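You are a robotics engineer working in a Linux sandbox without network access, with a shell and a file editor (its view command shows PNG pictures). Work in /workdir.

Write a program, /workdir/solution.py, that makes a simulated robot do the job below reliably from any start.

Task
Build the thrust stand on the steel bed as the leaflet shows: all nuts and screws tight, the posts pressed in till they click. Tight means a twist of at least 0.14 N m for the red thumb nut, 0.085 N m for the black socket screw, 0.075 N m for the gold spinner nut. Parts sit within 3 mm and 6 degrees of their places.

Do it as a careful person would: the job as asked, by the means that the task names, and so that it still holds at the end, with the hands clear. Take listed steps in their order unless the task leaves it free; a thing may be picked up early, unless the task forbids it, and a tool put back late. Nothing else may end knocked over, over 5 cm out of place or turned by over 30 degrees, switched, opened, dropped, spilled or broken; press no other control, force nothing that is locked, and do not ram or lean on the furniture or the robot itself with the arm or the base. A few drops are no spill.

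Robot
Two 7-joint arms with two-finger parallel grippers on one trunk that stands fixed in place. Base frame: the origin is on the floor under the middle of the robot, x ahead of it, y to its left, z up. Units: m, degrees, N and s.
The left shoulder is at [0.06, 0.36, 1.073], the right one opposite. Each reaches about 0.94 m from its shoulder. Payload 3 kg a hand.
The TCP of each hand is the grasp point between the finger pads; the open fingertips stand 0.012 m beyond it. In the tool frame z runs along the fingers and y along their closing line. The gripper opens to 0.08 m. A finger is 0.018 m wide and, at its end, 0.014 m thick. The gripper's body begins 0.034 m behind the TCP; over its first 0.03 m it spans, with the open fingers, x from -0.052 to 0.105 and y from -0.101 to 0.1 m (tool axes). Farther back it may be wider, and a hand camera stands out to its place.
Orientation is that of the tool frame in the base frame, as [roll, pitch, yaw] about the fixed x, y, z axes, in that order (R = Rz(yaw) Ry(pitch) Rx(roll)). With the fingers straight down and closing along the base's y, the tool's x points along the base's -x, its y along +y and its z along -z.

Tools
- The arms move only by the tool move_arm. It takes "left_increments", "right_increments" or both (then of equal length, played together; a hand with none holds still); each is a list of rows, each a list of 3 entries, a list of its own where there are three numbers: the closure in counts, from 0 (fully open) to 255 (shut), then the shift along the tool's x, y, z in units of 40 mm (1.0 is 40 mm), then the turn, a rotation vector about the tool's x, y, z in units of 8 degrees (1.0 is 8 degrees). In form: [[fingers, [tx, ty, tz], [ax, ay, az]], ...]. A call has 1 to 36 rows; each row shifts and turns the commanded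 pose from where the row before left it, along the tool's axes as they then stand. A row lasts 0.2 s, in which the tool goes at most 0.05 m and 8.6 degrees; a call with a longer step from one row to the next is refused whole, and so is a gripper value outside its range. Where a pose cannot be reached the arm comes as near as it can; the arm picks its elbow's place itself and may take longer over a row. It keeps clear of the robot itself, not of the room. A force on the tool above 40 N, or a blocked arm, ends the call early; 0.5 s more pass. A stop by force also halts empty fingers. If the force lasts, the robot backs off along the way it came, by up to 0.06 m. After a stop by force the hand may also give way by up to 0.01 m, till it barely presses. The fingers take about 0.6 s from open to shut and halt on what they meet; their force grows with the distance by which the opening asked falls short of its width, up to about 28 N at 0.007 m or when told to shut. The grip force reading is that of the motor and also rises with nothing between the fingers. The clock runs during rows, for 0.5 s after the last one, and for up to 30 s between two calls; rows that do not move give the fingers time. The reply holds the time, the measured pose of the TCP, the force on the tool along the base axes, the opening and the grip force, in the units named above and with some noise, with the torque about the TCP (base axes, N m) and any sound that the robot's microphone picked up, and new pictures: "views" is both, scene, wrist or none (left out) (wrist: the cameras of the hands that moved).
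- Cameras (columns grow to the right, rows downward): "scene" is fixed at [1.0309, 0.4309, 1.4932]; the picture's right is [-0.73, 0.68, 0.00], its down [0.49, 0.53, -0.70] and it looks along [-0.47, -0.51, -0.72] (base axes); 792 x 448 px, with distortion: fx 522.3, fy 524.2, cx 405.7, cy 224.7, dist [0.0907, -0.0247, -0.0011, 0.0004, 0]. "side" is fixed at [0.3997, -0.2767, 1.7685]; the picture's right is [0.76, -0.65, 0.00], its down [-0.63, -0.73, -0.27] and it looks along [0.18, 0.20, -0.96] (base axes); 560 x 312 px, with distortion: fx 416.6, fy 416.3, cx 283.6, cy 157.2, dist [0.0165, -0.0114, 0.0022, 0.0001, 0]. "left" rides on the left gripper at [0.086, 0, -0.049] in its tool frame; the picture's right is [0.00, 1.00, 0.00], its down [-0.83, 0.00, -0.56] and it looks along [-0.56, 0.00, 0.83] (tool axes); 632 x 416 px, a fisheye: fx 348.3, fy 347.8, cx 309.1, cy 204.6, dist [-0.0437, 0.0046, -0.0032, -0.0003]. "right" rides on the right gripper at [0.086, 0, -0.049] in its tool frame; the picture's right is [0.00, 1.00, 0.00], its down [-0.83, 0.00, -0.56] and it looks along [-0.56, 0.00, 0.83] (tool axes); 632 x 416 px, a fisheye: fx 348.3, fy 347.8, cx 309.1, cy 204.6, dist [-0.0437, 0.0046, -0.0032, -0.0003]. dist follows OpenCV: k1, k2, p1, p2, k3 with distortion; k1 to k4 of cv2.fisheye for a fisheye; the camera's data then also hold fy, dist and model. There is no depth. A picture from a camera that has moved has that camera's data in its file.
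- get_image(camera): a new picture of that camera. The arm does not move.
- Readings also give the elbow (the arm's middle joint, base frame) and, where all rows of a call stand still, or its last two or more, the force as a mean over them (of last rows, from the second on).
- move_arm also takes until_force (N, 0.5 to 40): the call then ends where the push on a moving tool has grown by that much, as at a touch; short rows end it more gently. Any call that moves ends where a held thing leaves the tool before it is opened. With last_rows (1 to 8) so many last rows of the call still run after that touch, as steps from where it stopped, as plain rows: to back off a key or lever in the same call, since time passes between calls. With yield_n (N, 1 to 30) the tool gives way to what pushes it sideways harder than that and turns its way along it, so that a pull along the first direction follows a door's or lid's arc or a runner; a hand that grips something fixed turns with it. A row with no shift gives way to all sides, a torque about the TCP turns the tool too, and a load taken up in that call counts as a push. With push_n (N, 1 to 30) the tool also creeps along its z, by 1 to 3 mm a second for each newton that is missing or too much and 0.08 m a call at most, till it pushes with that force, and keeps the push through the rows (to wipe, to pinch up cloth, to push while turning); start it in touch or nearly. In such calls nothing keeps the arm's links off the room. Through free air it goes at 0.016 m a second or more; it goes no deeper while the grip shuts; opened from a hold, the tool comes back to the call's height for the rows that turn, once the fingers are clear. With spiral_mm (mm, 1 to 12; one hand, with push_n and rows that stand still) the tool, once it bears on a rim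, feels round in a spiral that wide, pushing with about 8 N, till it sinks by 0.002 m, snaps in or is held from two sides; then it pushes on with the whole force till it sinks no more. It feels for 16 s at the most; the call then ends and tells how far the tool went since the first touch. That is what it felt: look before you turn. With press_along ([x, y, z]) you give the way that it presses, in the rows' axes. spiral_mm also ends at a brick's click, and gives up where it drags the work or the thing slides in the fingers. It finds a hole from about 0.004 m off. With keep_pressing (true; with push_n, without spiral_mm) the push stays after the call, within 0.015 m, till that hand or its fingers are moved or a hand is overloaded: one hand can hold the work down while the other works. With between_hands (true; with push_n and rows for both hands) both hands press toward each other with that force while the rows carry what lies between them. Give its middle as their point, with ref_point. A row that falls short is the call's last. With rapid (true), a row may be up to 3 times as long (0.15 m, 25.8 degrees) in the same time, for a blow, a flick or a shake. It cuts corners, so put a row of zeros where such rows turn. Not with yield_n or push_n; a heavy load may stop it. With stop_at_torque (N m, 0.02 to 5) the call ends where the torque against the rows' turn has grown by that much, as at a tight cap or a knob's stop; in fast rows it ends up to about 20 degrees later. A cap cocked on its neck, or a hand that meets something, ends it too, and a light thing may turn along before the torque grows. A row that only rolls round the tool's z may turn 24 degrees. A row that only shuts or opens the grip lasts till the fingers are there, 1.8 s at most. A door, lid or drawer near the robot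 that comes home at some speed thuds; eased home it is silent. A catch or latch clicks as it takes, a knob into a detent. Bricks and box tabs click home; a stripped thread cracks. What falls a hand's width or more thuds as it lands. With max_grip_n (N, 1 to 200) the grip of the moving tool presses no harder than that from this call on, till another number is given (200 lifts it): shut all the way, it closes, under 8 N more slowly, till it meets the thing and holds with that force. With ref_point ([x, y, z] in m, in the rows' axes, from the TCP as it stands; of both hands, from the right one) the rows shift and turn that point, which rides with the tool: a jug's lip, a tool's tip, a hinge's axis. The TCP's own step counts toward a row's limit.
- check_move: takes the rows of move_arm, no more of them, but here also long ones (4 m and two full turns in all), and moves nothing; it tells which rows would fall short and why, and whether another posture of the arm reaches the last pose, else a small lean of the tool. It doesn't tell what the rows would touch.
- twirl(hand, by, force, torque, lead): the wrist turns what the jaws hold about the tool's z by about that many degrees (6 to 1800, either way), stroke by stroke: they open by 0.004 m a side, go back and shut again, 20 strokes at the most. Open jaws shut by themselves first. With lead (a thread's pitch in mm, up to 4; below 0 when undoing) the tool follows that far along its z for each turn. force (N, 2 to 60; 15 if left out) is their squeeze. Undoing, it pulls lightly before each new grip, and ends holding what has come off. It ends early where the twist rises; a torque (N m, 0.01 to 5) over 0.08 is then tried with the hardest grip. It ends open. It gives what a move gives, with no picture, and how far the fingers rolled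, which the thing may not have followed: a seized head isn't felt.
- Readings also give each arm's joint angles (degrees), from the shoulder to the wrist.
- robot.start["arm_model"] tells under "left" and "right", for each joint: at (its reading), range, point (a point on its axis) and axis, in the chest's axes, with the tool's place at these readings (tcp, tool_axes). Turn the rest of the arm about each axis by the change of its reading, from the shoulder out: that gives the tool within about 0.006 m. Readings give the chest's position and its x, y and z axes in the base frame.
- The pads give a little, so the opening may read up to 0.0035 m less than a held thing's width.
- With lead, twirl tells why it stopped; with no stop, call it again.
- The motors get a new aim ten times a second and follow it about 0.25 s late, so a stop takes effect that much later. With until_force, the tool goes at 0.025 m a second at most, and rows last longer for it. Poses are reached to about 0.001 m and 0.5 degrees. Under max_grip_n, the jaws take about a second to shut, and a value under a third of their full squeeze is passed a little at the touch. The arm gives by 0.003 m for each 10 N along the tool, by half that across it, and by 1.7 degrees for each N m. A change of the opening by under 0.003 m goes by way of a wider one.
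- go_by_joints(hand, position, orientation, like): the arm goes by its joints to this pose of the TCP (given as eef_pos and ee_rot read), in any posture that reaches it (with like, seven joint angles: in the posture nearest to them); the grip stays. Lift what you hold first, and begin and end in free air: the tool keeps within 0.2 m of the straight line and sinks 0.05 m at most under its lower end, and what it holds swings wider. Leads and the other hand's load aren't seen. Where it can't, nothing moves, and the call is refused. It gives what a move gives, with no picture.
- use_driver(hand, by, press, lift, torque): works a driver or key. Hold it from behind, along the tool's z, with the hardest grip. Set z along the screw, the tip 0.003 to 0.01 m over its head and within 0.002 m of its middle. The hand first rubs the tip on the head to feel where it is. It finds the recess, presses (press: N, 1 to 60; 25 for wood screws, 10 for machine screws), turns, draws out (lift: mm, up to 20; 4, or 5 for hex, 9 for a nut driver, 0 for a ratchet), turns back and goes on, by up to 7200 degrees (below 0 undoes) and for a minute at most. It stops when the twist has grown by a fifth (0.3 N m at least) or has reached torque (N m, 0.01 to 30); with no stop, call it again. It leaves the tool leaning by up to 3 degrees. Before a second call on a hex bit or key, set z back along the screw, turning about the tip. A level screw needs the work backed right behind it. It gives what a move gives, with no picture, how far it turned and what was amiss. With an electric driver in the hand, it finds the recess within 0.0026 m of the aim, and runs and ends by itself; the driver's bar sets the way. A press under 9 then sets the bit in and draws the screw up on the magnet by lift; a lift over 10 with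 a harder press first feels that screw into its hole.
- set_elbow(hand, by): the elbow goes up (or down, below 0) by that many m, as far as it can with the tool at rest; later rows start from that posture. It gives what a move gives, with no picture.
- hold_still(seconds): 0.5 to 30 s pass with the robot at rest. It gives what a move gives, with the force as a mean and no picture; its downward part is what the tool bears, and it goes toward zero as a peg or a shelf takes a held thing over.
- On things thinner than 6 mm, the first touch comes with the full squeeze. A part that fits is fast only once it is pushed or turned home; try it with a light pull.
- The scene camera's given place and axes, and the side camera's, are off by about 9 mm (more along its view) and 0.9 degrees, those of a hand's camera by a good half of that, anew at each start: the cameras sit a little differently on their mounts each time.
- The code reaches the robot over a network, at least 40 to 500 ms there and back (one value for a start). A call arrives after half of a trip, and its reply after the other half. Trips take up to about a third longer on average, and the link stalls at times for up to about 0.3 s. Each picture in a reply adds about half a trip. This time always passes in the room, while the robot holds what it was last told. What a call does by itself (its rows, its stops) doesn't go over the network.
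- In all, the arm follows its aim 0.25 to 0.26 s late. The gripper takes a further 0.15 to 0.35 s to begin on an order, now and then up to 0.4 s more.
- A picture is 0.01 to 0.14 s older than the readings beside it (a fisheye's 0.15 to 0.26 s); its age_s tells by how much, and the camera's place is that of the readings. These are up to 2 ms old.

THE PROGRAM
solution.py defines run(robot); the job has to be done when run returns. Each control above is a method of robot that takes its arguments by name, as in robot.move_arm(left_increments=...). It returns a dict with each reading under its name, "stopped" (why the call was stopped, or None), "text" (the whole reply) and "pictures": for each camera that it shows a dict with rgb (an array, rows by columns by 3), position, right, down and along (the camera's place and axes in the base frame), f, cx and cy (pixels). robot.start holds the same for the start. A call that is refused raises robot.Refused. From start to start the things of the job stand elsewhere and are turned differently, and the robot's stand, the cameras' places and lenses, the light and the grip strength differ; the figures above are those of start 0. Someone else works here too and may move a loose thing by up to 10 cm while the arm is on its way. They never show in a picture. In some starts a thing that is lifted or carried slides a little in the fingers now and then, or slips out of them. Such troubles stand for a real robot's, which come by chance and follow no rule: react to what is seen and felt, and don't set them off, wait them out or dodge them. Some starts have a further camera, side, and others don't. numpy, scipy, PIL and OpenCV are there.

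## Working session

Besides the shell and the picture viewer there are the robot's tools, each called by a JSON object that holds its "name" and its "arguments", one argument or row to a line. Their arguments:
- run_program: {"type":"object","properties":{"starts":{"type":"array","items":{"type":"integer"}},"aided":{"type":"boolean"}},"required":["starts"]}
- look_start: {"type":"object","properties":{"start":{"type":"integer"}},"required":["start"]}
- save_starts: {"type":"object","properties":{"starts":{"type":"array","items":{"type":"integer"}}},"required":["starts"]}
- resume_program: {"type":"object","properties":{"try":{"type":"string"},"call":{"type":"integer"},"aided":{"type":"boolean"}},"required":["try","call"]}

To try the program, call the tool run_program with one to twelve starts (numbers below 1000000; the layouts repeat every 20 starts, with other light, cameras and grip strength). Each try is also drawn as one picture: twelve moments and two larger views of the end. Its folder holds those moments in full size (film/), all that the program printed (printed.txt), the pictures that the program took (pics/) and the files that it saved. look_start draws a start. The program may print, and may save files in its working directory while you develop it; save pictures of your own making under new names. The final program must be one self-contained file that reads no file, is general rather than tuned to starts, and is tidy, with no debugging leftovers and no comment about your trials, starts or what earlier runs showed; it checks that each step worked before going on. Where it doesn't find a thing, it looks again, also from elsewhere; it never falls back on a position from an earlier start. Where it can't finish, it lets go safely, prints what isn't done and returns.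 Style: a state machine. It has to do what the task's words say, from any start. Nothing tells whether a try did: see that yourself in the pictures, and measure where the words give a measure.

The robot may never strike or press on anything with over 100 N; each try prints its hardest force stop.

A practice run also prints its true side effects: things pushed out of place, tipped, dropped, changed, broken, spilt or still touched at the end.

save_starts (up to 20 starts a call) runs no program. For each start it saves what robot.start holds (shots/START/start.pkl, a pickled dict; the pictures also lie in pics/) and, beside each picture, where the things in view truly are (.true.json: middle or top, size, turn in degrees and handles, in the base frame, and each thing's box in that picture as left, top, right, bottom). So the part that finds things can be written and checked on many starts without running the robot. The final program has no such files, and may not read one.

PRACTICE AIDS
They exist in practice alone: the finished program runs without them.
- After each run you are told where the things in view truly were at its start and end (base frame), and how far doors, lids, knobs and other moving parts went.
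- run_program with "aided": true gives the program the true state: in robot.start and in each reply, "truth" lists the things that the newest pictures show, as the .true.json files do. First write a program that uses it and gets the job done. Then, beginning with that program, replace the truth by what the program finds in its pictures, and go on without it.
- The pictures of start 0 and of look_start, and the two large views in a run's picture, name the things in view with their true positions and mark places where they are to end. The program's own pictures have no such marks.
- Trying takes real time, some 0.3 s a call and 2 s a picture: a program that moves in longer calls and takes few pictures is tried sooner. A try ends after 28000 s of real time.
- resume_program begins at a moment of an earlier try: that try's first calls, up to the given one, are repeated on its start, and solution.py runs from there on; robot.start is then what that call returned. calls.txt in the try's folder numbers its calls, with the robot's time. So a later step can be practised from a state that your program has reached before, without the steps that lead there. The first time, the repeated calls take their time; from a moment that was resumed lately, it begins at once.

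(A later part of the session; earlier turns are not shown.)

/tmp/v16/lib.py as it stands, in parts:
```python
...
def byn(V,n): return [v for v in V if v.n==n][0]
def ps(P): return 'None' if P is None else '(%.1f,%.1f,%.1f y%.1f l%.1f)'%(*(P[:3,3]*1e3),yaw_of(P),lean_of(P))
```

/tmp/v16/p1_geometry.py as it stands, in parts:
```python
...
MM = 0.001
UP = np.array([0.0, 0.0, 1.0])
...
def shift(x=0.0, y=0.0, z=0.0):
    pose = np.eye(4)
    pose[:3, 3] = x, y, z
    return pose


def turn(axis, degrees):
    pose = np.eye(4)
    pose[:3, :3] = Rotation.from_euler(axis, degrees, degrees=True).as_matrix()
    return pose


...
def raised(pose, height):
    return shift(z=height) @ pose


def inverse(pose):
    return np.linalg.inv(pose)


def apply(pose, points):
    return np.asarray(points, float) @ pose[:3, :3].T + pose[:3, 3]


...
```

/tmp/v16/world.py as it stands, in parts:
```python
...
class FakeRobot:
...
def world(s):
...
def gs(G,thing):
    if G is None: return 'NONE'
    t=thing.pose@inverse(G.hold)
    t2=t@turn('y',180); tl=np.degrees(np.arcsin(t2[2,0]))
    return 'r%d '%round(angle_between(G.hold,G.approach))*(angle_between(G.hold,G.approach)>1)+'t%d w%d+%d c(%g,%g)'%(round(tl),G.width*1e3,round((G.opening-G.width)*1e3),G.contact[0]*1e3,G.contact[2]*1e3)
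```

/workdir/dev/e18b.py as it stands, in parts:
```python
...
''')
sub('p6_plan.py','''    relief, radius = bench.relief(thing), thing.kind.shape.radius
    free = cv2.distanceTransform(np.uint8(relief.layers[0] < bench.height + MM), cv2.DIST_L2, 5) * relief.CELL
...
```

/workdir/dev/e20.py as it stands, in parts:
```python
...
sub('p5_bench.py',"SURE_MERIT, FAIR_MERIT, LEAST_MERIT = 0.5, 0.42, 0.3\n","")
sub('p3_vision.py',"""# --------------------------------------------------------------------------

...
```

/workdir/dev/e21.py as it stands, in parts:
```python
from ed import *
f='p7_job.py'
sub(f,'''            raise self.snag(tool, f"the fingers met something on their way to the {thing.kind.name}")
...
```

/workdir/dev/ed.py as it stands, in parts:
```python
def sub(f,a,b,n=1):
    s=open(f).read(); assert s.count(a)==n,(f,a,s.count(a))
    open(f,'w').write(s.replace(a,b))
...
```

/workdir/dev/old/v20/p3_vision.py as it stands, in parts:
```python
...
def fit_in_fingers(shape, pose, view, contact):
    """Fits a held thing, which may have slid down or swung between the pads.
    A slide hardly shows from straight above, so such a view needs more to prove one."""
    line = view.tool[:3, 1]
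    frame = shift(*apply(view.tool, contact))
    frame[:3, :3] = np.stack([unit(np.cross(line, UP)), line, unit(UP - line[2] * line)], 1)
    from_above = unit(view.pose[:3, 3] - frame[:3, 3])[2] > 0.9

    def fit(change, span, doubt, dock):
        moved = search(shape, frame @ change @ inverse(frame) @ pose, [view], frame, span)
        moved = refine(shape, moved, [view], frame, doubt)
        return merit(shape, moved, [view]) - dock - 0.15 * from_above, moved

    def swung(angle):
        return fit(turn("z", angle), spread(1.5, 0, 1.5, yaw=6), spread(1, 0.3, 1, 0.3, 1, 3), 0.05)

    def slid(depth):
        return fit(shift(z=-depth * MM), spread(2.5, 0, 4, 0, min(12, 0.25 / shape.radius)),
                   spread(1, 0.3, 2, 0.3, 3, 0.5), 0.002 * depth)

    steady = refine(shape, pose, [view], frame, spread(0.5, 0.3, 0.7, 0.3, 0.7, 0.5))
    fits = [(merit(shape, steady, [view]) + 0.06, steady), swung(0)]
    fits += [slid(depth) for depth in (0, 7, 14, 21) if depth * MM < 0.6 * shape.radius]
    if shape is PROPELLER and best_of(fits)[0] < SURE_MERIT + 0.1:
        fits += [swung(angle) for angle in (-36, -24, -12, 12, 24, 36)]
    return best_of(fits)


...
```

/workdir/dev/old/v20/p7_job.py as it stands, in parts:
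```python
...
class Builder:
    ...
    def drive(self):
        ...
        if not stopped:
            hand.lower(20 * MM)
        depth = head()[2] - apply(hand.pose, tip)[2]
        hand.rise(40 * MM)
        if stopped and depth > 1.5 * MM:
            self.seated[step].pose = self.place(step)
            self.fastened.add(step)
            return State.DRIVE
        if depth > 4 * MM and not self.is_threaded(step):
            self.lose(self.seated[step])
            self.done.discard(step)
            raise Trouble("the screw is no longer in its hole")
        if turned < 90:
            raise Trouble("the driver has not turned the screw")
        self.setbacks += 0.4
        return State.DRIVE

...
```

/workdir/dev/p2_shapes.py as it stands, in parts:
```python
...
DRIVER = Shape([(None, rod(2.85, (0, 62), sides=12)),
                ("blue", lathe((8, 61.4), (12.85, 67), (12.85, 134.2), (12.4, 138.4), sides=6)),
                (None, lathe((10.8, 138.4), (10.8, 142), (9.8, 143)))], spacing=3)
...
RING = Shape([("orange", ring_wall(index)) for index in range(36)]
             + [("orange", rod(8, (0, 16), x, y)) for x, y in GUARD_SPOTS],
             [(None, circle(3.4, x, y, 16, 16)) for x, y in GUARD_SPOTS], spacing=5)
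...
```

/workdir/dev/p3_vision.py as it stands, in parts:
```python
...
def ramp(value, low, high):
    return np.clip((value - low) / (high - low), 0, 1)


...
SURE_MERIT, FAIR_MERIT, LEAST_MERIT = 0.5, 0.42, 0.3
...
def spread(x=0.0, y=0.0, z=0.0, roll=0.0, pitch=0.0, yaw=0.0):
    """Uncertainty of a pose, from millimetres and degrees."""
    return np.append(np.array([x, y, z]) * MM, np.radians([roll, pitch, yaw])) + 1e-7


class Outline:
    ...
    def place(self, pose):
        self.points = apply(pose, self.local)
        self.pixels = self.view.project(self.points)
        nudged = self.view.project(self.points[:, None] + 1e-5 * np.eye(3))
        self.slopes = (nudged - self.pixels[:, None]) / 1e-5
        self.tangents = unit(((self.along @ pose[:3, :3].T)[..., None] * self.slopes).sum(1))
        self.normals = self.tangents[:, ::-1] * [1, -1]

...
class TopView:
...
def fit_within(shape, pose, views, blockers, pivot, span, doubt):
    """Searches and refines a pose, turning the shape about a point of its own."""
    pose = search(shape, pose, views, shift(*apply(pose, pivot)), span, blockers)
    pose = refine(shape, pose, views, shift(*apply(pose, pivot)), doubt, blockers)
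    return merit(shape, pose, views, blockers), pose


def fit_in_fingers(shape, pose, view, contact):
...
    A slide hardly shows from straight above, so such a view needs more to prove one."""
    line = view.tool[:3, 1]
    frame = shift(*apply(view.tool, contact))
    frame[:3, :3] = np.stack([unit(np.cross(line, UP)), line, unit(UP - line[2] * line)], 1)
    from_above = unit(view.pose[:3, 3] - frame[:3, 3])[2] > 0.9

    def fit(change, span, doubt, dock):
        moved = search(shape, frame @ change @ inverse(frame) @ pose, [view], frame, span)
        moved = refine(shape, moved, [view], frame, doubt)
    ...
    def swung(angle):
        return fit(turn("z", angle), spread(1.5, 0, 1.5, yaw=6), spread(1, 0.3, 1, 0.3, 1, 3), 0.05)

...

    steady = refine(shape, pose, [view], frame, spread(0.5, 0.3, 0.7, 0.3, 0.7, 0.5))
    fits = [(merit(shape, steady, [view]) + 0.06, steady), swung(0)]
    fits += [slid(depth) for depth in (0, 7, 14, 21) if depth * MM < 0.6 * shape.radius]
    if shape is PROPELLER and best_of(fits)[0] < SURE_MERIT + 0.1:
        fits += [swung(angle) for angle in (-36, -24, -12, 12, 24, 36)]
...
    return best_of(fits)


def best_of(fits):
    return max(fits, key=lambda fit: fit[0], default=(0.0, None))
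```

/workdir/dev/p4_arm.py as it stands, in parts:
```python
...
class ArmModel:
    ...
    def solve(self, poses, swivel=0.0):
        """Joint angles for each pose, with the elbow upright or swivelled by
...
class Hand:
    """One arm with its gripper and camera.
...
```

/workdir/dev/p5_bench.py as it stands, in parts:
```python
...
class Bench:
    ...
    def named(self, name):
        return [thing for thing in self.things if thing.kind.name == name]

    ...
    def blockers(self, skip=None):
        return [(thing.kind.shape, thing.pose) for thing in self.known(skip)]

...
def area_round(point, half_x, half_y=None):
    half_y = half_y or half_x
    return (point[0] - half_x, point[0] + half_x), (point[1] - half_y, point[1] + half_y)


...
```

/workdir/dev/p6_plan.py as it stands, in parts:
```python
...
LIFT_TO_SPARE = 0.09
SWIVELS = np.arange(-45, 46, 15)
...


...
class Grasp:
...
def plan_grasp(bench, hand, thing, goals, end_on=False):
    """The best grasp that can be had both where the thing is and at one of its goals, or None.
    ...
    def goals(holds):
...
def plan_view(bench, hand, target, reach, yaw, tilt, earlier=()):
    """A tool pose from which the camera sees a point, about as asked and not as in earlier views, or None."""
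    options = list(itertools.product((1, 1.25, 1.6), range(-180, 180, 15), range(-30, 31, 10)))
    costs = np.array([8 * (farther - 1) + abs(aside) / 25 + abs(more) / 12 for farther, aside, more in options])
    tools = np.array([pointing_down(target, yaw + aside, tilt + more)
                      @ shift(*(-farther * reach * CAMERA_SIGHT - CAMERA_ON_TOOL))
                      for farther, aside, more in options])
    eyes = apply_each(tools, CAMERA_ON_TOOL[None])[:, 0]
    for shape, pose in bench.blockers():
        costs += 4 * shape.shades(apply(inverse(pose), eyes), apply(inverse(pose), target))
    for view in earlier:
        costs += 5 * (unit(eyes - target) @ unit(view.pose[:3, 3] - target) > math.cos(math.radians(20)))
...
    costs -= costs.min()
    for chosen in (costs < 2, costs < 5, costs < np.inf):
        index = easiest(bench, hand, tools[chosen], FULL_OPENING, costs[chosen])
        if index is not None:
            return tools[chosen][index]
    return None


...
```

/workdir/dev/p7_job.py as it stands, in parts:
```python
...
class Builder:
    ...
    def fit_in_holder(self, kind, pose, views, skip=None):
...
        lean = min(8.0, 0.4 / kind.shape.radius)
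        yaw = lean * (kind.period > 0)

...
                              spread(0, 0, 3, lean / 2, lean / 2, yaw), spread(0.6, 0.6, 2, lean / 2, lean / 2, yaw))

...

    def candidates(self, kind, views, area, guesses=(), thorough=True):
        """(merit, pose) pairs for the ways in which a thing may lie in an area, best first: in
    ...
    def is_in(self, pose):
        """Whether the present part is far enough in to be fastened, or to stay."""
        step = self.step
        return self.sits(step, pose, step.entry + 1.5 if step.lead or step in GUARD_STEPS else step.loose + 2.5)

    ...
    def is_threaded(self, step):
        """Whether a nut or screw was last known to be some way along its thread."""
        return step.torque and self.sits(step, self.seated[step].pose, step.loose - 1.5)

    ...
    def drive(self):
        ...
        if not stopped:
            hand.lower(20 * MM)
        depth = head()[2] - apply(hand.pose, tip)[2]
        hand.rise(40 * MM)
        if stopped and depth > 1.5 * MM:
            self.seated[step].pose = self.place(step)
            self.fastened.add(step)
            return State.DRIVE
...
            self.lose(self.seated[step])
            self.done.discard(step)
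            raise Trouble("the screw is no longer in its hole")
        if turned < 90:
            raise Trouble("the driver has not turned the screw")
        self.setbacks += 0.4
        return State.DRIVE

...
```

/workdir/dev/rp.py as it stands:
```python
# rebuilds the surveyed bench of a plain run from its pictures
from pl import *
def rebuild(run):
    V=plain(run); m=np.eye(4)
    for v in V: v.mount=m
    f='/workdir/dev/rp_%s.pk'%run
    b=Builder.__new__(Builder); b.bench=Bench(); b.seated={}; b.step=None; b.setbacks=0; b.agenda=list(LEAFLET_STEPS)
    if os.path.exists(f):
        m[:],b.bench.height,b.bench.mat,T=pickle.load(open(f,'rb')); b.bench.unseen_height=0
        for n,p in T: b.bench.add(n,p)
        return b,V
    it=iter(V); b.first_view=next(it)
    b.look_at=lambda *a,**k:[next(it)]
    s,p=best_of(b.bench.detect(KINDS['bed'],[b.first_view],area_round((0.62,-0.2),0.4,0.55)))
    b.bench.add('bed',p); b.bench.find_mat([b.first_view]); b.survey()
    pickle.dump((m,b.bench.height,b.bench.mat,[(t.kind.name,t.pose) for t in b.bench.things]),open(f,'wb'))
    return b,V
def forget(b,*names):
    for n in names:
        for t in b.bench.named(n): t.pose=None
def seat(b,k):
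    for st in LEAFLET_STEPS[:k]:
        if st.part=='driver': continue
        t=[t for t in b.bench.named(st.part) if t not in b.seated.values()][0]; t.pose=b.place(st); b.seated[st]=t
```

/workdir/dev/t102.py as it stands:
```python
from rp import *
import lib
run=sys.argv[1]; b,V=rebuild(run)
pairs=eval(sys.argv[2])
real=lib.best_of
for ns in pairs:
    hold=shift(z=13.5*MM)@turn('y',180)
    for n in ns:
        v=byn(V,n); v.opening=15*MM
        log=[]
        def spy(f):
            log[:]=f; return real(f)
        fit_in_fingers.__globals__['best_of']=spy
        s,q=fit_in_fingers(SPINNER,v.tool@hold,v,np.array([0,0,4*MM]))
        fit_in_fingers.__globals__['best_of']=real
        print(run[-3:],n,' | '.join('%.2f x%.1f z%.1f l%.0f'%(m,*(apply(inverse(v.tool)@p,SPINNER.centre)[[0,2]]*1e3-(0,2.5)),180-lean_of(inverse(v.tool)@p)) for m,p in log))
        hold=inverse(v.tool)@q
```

```bash
cd /workdir/dev; cat > e22.py <<'EOF'
from ed import *
f='p3_vision.py'
sub(f,'''    def slid(depth):
        return fit(shift(z=-depth * MM), spread(2.5, 0, 4, 0, min(12, 0.25 / shape.radius)),
                   spread(1, 0.3, 2, 0.3, 3, 0.5), 0.002 * depth)
''','''    def slid(depth, tip=0):
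        tips = shape.radius > 20 * MM
        return fit(turn("y", tip) @ shift(z=-depth * MM), spread(2.5, 0, 4, 0, tips * 0.25 / shape.radius),
                   spread(1, 0.3, 2, 0.3, 3 if tips else 0.7, 0.5), 0.002 * depth)
''')
sub(f,'''        fits += [swung(angle) for angle in (-36, -24, -12, 12, 24, 36)]
''','''        fits += [swung(angle) for angle in (-36, -24, -12, 12, 24, 36)]
    if shape is DRIVER and best_of(fits)[0] < FAIR_MERIT:
        fits += [slid(depth, tip) for depth in (0, 8, 16, 24) for tip in (-10, -5, 5, 10)]
''')
sub(f,'''    """Fits a held thing, which may have slid down or swung between the pads.
''','''    """Fits a held thing, which may have slid down or swung between the pads, and if it is long also tipped.
''')
f='p7_job.py'
sub(f,'''        lean = min(8.0, 0.4 / kind.shape.radius)
        yaw = lean * (kind.period > 0)
        return fit_within(kind.shape, pose, views, self.bench.blockers(skip), kind.shape.centre * (1, 1, 0),
                          spread(0, 0, 3, lean / 2, lean / 2, yaw), spread(0.6, 0.6, 2, lean / 2, lean / 2, yaw))
''','''        """Merit and pose of a thing that sits about as given. The ring
        looks much alike however it is turned, so it is tried at many turns."""
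        lean = min(8.0, 0.4 / kind.shape.radius)
        yaw = lean * (kind.period > 0)

        def fit(start):
            return fit_within(kind.shape, start, views, self.bench.blockers(skip), kind.shape.centre * (1, 1, 0),
                              spread(0, 0, 3, lean / 2, lean / 2, yaw), spread(0.6, 0.6, 2, lean / 2, lean / 2, yaw))

        first = fit(pose)
        turns = (-24, -18, -12, -7, 7, 12, 18, 24) if kind.shape is RING else ()
        return best_of([first] + [fit(first[1] @ turn("z", angle)) for angle in turns])
''')
sub(f,'''        if depth > 4 * MM and not self.is_threaded(step):
            self.lose''','''        if depth > 4 * MM and not self.is_threaded(step) and self.setbacks >= 2:
            self.lose''')
f='p6_plan.py'
sub(f,'''    costs -= costs.min()
    for chosen in (costs < 2''','''    joints, room = hand.arm.solve(tools)
    costs += 8 * ramp(np.degrees(joints[:, 3]), *FOLDED_ELBOW) * (room > 0)
    costs -= costs.min()
    for chosen in (costs < 2''')
sub(f,'''SWIVELS = np.arange(-45, 46, 15)
''','''SWIVELS = np.arange(-45, 46, 15)
FOLDED_ELBOW = (152, 166)  # degrees over which the elbow comes to swing back and out as the hand rises
''')
EOF
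python3 e22.py && ./build.sh; grep -n -A3 "^def ramp" p1_geometry.py; sed -n 1,12p lib.py | cut -c1-160
cat > t105.py <<'EOF'
from rp import *
b,V=rebuild('023_start217')
v4=byn(V,574); up=v4.tool.copy(); up[:3,:3]=turn('z',-90)[:3,:3]; up[:3,3]=apply(v4.tool,(0,0,4*MM))-113*MM*UP; hold0=inverse(v4.tool)@up
for n in (572,574,580,600,617,657,661):
    v=byn(V,n); v.opening=22*MM
    s,q=fit_in_fingers(DRIVER,v.tool@hold0,v,np.array([0,0,4*MM])); print('slid',n,'%.2f'%s,(((inverse(v.tool)@q)[:3,3]-hold0[:3,3])*1e3).round(1),flush=True)
hold0=shift(z=117*MM)@turn('y',180)
for n in (361,364,387,406,430,481,484):
    v=byn(V,n); v.opening=22*MM
    s,q=fit_in_fingers(DRIVER,v.tool@hold0,v,np.array([0,0,4*MM])); print('normal',n,'%.2f'%s,(((inverse(v.tool)@q)[:3,3]-hold0[:3,3])*1e3).round(1),flush=True)
import world
h=Hand(world.FakeRobot(7),'right'); b,V=rebuild('023_start207'); W=b.bench; seat(b,7); W.unseen_height=0.023
for tg,reach,yaw,tilt in (((0.358,-0.325,0.745),0.136,-95,-10),((0.358,-0.325,0.745),0.216,25,0),((0.358,-0.325,0.745),0.176,145,0),((0.42,-0.15,0.75),0.138,-95,-10),((0.487,-0.365,0.74),0.3,0,-25)):
    t=plan_view(W,h,np.array(tg),reach,yaw,tilt); print(ps(t@turn('y',180)),np.degrees(h.arm.solve([t])[0][0]).round())
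EOF
cat > t106.py <<'EOF'
from rp import *
import time
b,V=rebuild('023_start218'); W=b.bench; ring=W.named('guard ring')[0]; seat(b,13); b.step=RING_STEP; ring.pose=None; place=b.place(RING_STEP); b.thing=ring
for ns in([789],[819],[821,824],[837,839]):
    t=time.time(); s,p=b.fit_in_holder(ring.kind,raised(place,1.5*MM),[byn(V,n) for n in ns],ring); print(ns,'%.2f'%s,ps(inverse(place)@p),b.is_in(p),'%.1fs'%(time.time()-t),flush=True)
t=time.time(); s,p=best_of(b.candidates(ring.kind,[byn(V,n) for n in(827,829,831)],area_round(place[:3,3],20*MM),[place])); print('examine %.2f'%s,ps(inverse(place)@p),b.is_in(p),'%.1fs'%(time.time()-t),flush=True)
import world
h=Hand(world.FakeRobot(18),'right'); ring.pose=p; g=plan_grasp(W,h,ring,b.goals()); print('regrip',world.gs(g,ring))
b,V=rebuild('023_start207'); W=b.bench; ring=W.named('guard ring')[0]; seat(b,13); b.step=RING_STEP; ring.pose=None; place=b.place(RING_STEP)
for ns in([982],[1010],[1011],[1013,1015]):
    s,p=b.fit_in_holder(ring.kind,raised(place,1.5*MM),[byn(V,n) for n in ns],ring); print('good',ns,'%.2f'%s,ps(inverse(place)@p),b.is_in(p),flush=True)
EOF
(timeout 100 python3 t105.py > a.txt 2>&1 &); timeout 100 python3 t106.py; cat a.txt; timeout 40 python3 t102.py 023_start207 "[(660,662),(779,781),(805,807),(835,837)]"
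```

```text
2500 ../solution.py
# dev: loads the parts of the program into this namespace + helpers
import glob,os,pickle,time
_d=os.path.dirname(os.path.abspath(__file__))
for _f in sorted(glob.glob(_d+'/p[0-9]*.py')): exec(compile(open(_f).read(),_f,'exec'))
from sheet import sheet
np.set_printoptions(precision=2,suppress=True,linewidth=200)
def load(run,cam='right'):
    L=[l for l in pickle.load(open(glob.glob('/workdir/runs/%s/log.pkl'%run)[0],'rb')) if l['cam']==cam and l['tag']]
    m=np.eye(4); V=[]
    for l in L:
        v=View(l['pic'],m,l['pose'],l['w']); v.tag=l['tag']; v.truth=l['truth'] or []; V.append(v)
    return V
[789] 0.76 (-0.3,-0.5,4.3 y7.4 l5.8) False 2.0s
[819] 0.85 (-0.8,-1.7,-0.3 y8.6 l0.4) False 0.8s
[821, 824] 0.84 (-1.0,-1.9,-0.2 y8.3 l0.3) False 1.6s
[837, 839] 0.83 (-0.8,-1.5,0.1 y8.3 l0.5) False 1.5s
examine 0.81 (-0.9,-1.3,0.4 y8.3 l0.3) False 14.8s
regrip t0 w4+16 c(0,4)
good [982] 0.74 (0.3,-0.3,-0.2 y0.1 l0.3) True
good [1010] 0.88 (0.6,-0.9,-0.1 y0.1 l0.1) True
good [1011] 0.88 (0.6,-0.9,0.0 y0.2 l0.1) True
good [1013, 1015] 0.79 (0.4,-0.5,0.5 y0.1 l0.3) True
slid 572 0.57 [17.2  1.5 18.7]
slid 574 0.42 [20.2  1.2 19.8]
slid 580 0.42 [20.7  1.2 19.8]
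slid 600 0.39 [21.8  1.3 19.7]
slid 617 0.43 [29.1  1.  15.3]
slid 657 0.41 [22.7  0.1 23.5]
slid 661 0.57 [20.1  0.2 22.6]
normal 361 0.80 [ 0.4 -0.2 -0.2]
normal 364 0.82 [ 0.3 -0.2 -0.2]
normal 387 0.79 [ 0.7  0.3 -0.2]
normal 406 0.75 [ 0.4  0.4 -0.2]
normal 430 0.81 [ 0.5  0.5 -0.1]
normal 481 0.80 [ 0.1 -0.  -0.1]
normal 484 0.82 [ 0.   0.  -0.1]
(384.0,-356.0,795.2 y-50.0 l30.0) [ -6.  12.   0. 153.  31.  42.  16.]
(389.6,-310.3,875.0 y25.0 l30.0) [ 12.   2.   0. 148.  -8.  60.  -8.]
(396.1,-370.4,822.7 y130.0 l30.0) [  -9.    8.    0.  151.   27.   47. -162.]
(428.5,-168.2,812.9 y-65.0 l10.0) [ 29.  12.   0. 151.  32.  19.  63.]
(497.3,-365.0,955.5 y0.0 l25.0) [ -1.   5.   0. 128.  -0.  72.  -0.]
207 660 0.51 x0.1 z0.3 l0 | 0.42 x0.7 z-0.1 l0 | 0.47 x0.8 z-0.1 l0 | 0.42 x-2.5 z2.7 l0
207 662 0.50 x0.1 z0.4 l0 | 0.39 x-0.1 z0.6 l0 | 0.48 x-0.7 z1.0 l0 | 0.42 x-2.7 z2.9 l0
207 779 0.53 x0.1 z0.0 l0 | 0.36 x-0.0 z0.8 l0 | 0.49 x-1.1 z1.3 l0 | 0.49 x-2.4 z2.1 l0
207 781 0.54 x0.1 z0.0 l0 | 0.44 x0.0 z0.2 l0 | 0.49 x0.1 z0.1 l0 | 0.43 x-2.5 z2.2 l0
207 805 0.50 x0.1 z0.3 l0 | 0.42 x-0.1 z0.4 l0 | 0.46 x-0.0 z0.4 l0 | 0.41 x-2.5 z2.3 l0
207 807 0.55 x0.1 z0.2 l0 | 0.44 x0.2 z0.2 l0 | 0.49 x0.2 z0.1 l0 | 0.41 x-2.4 z2.3 l0
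207 835 0.22 x-0.0 z0.1 l0 | 0.31 x1.0 z1.4 l0 | 0.47 x0.6 z4.3 l0 | 0.50 x-0.7 z5.4 l0
207 837 0.60 x-0.8 z5.3 l0 | 0.49 x-0.9 z5.5 l0 | 0.54 x-1.5 z5.9 l0 | 0.49 x-3.2 z7.5 l0
```

```bash
cd /workdir/dev; mkdir -p old/v21; cp p[0-9]*.py old/v21/; cp ../solution.py old/v21/solution_plain.py; awk 'length>120' ../solution.py | wc -l; tail -3 ../solution.py
```

```text
0

def run(robot):
    Builder(robot).run()
```

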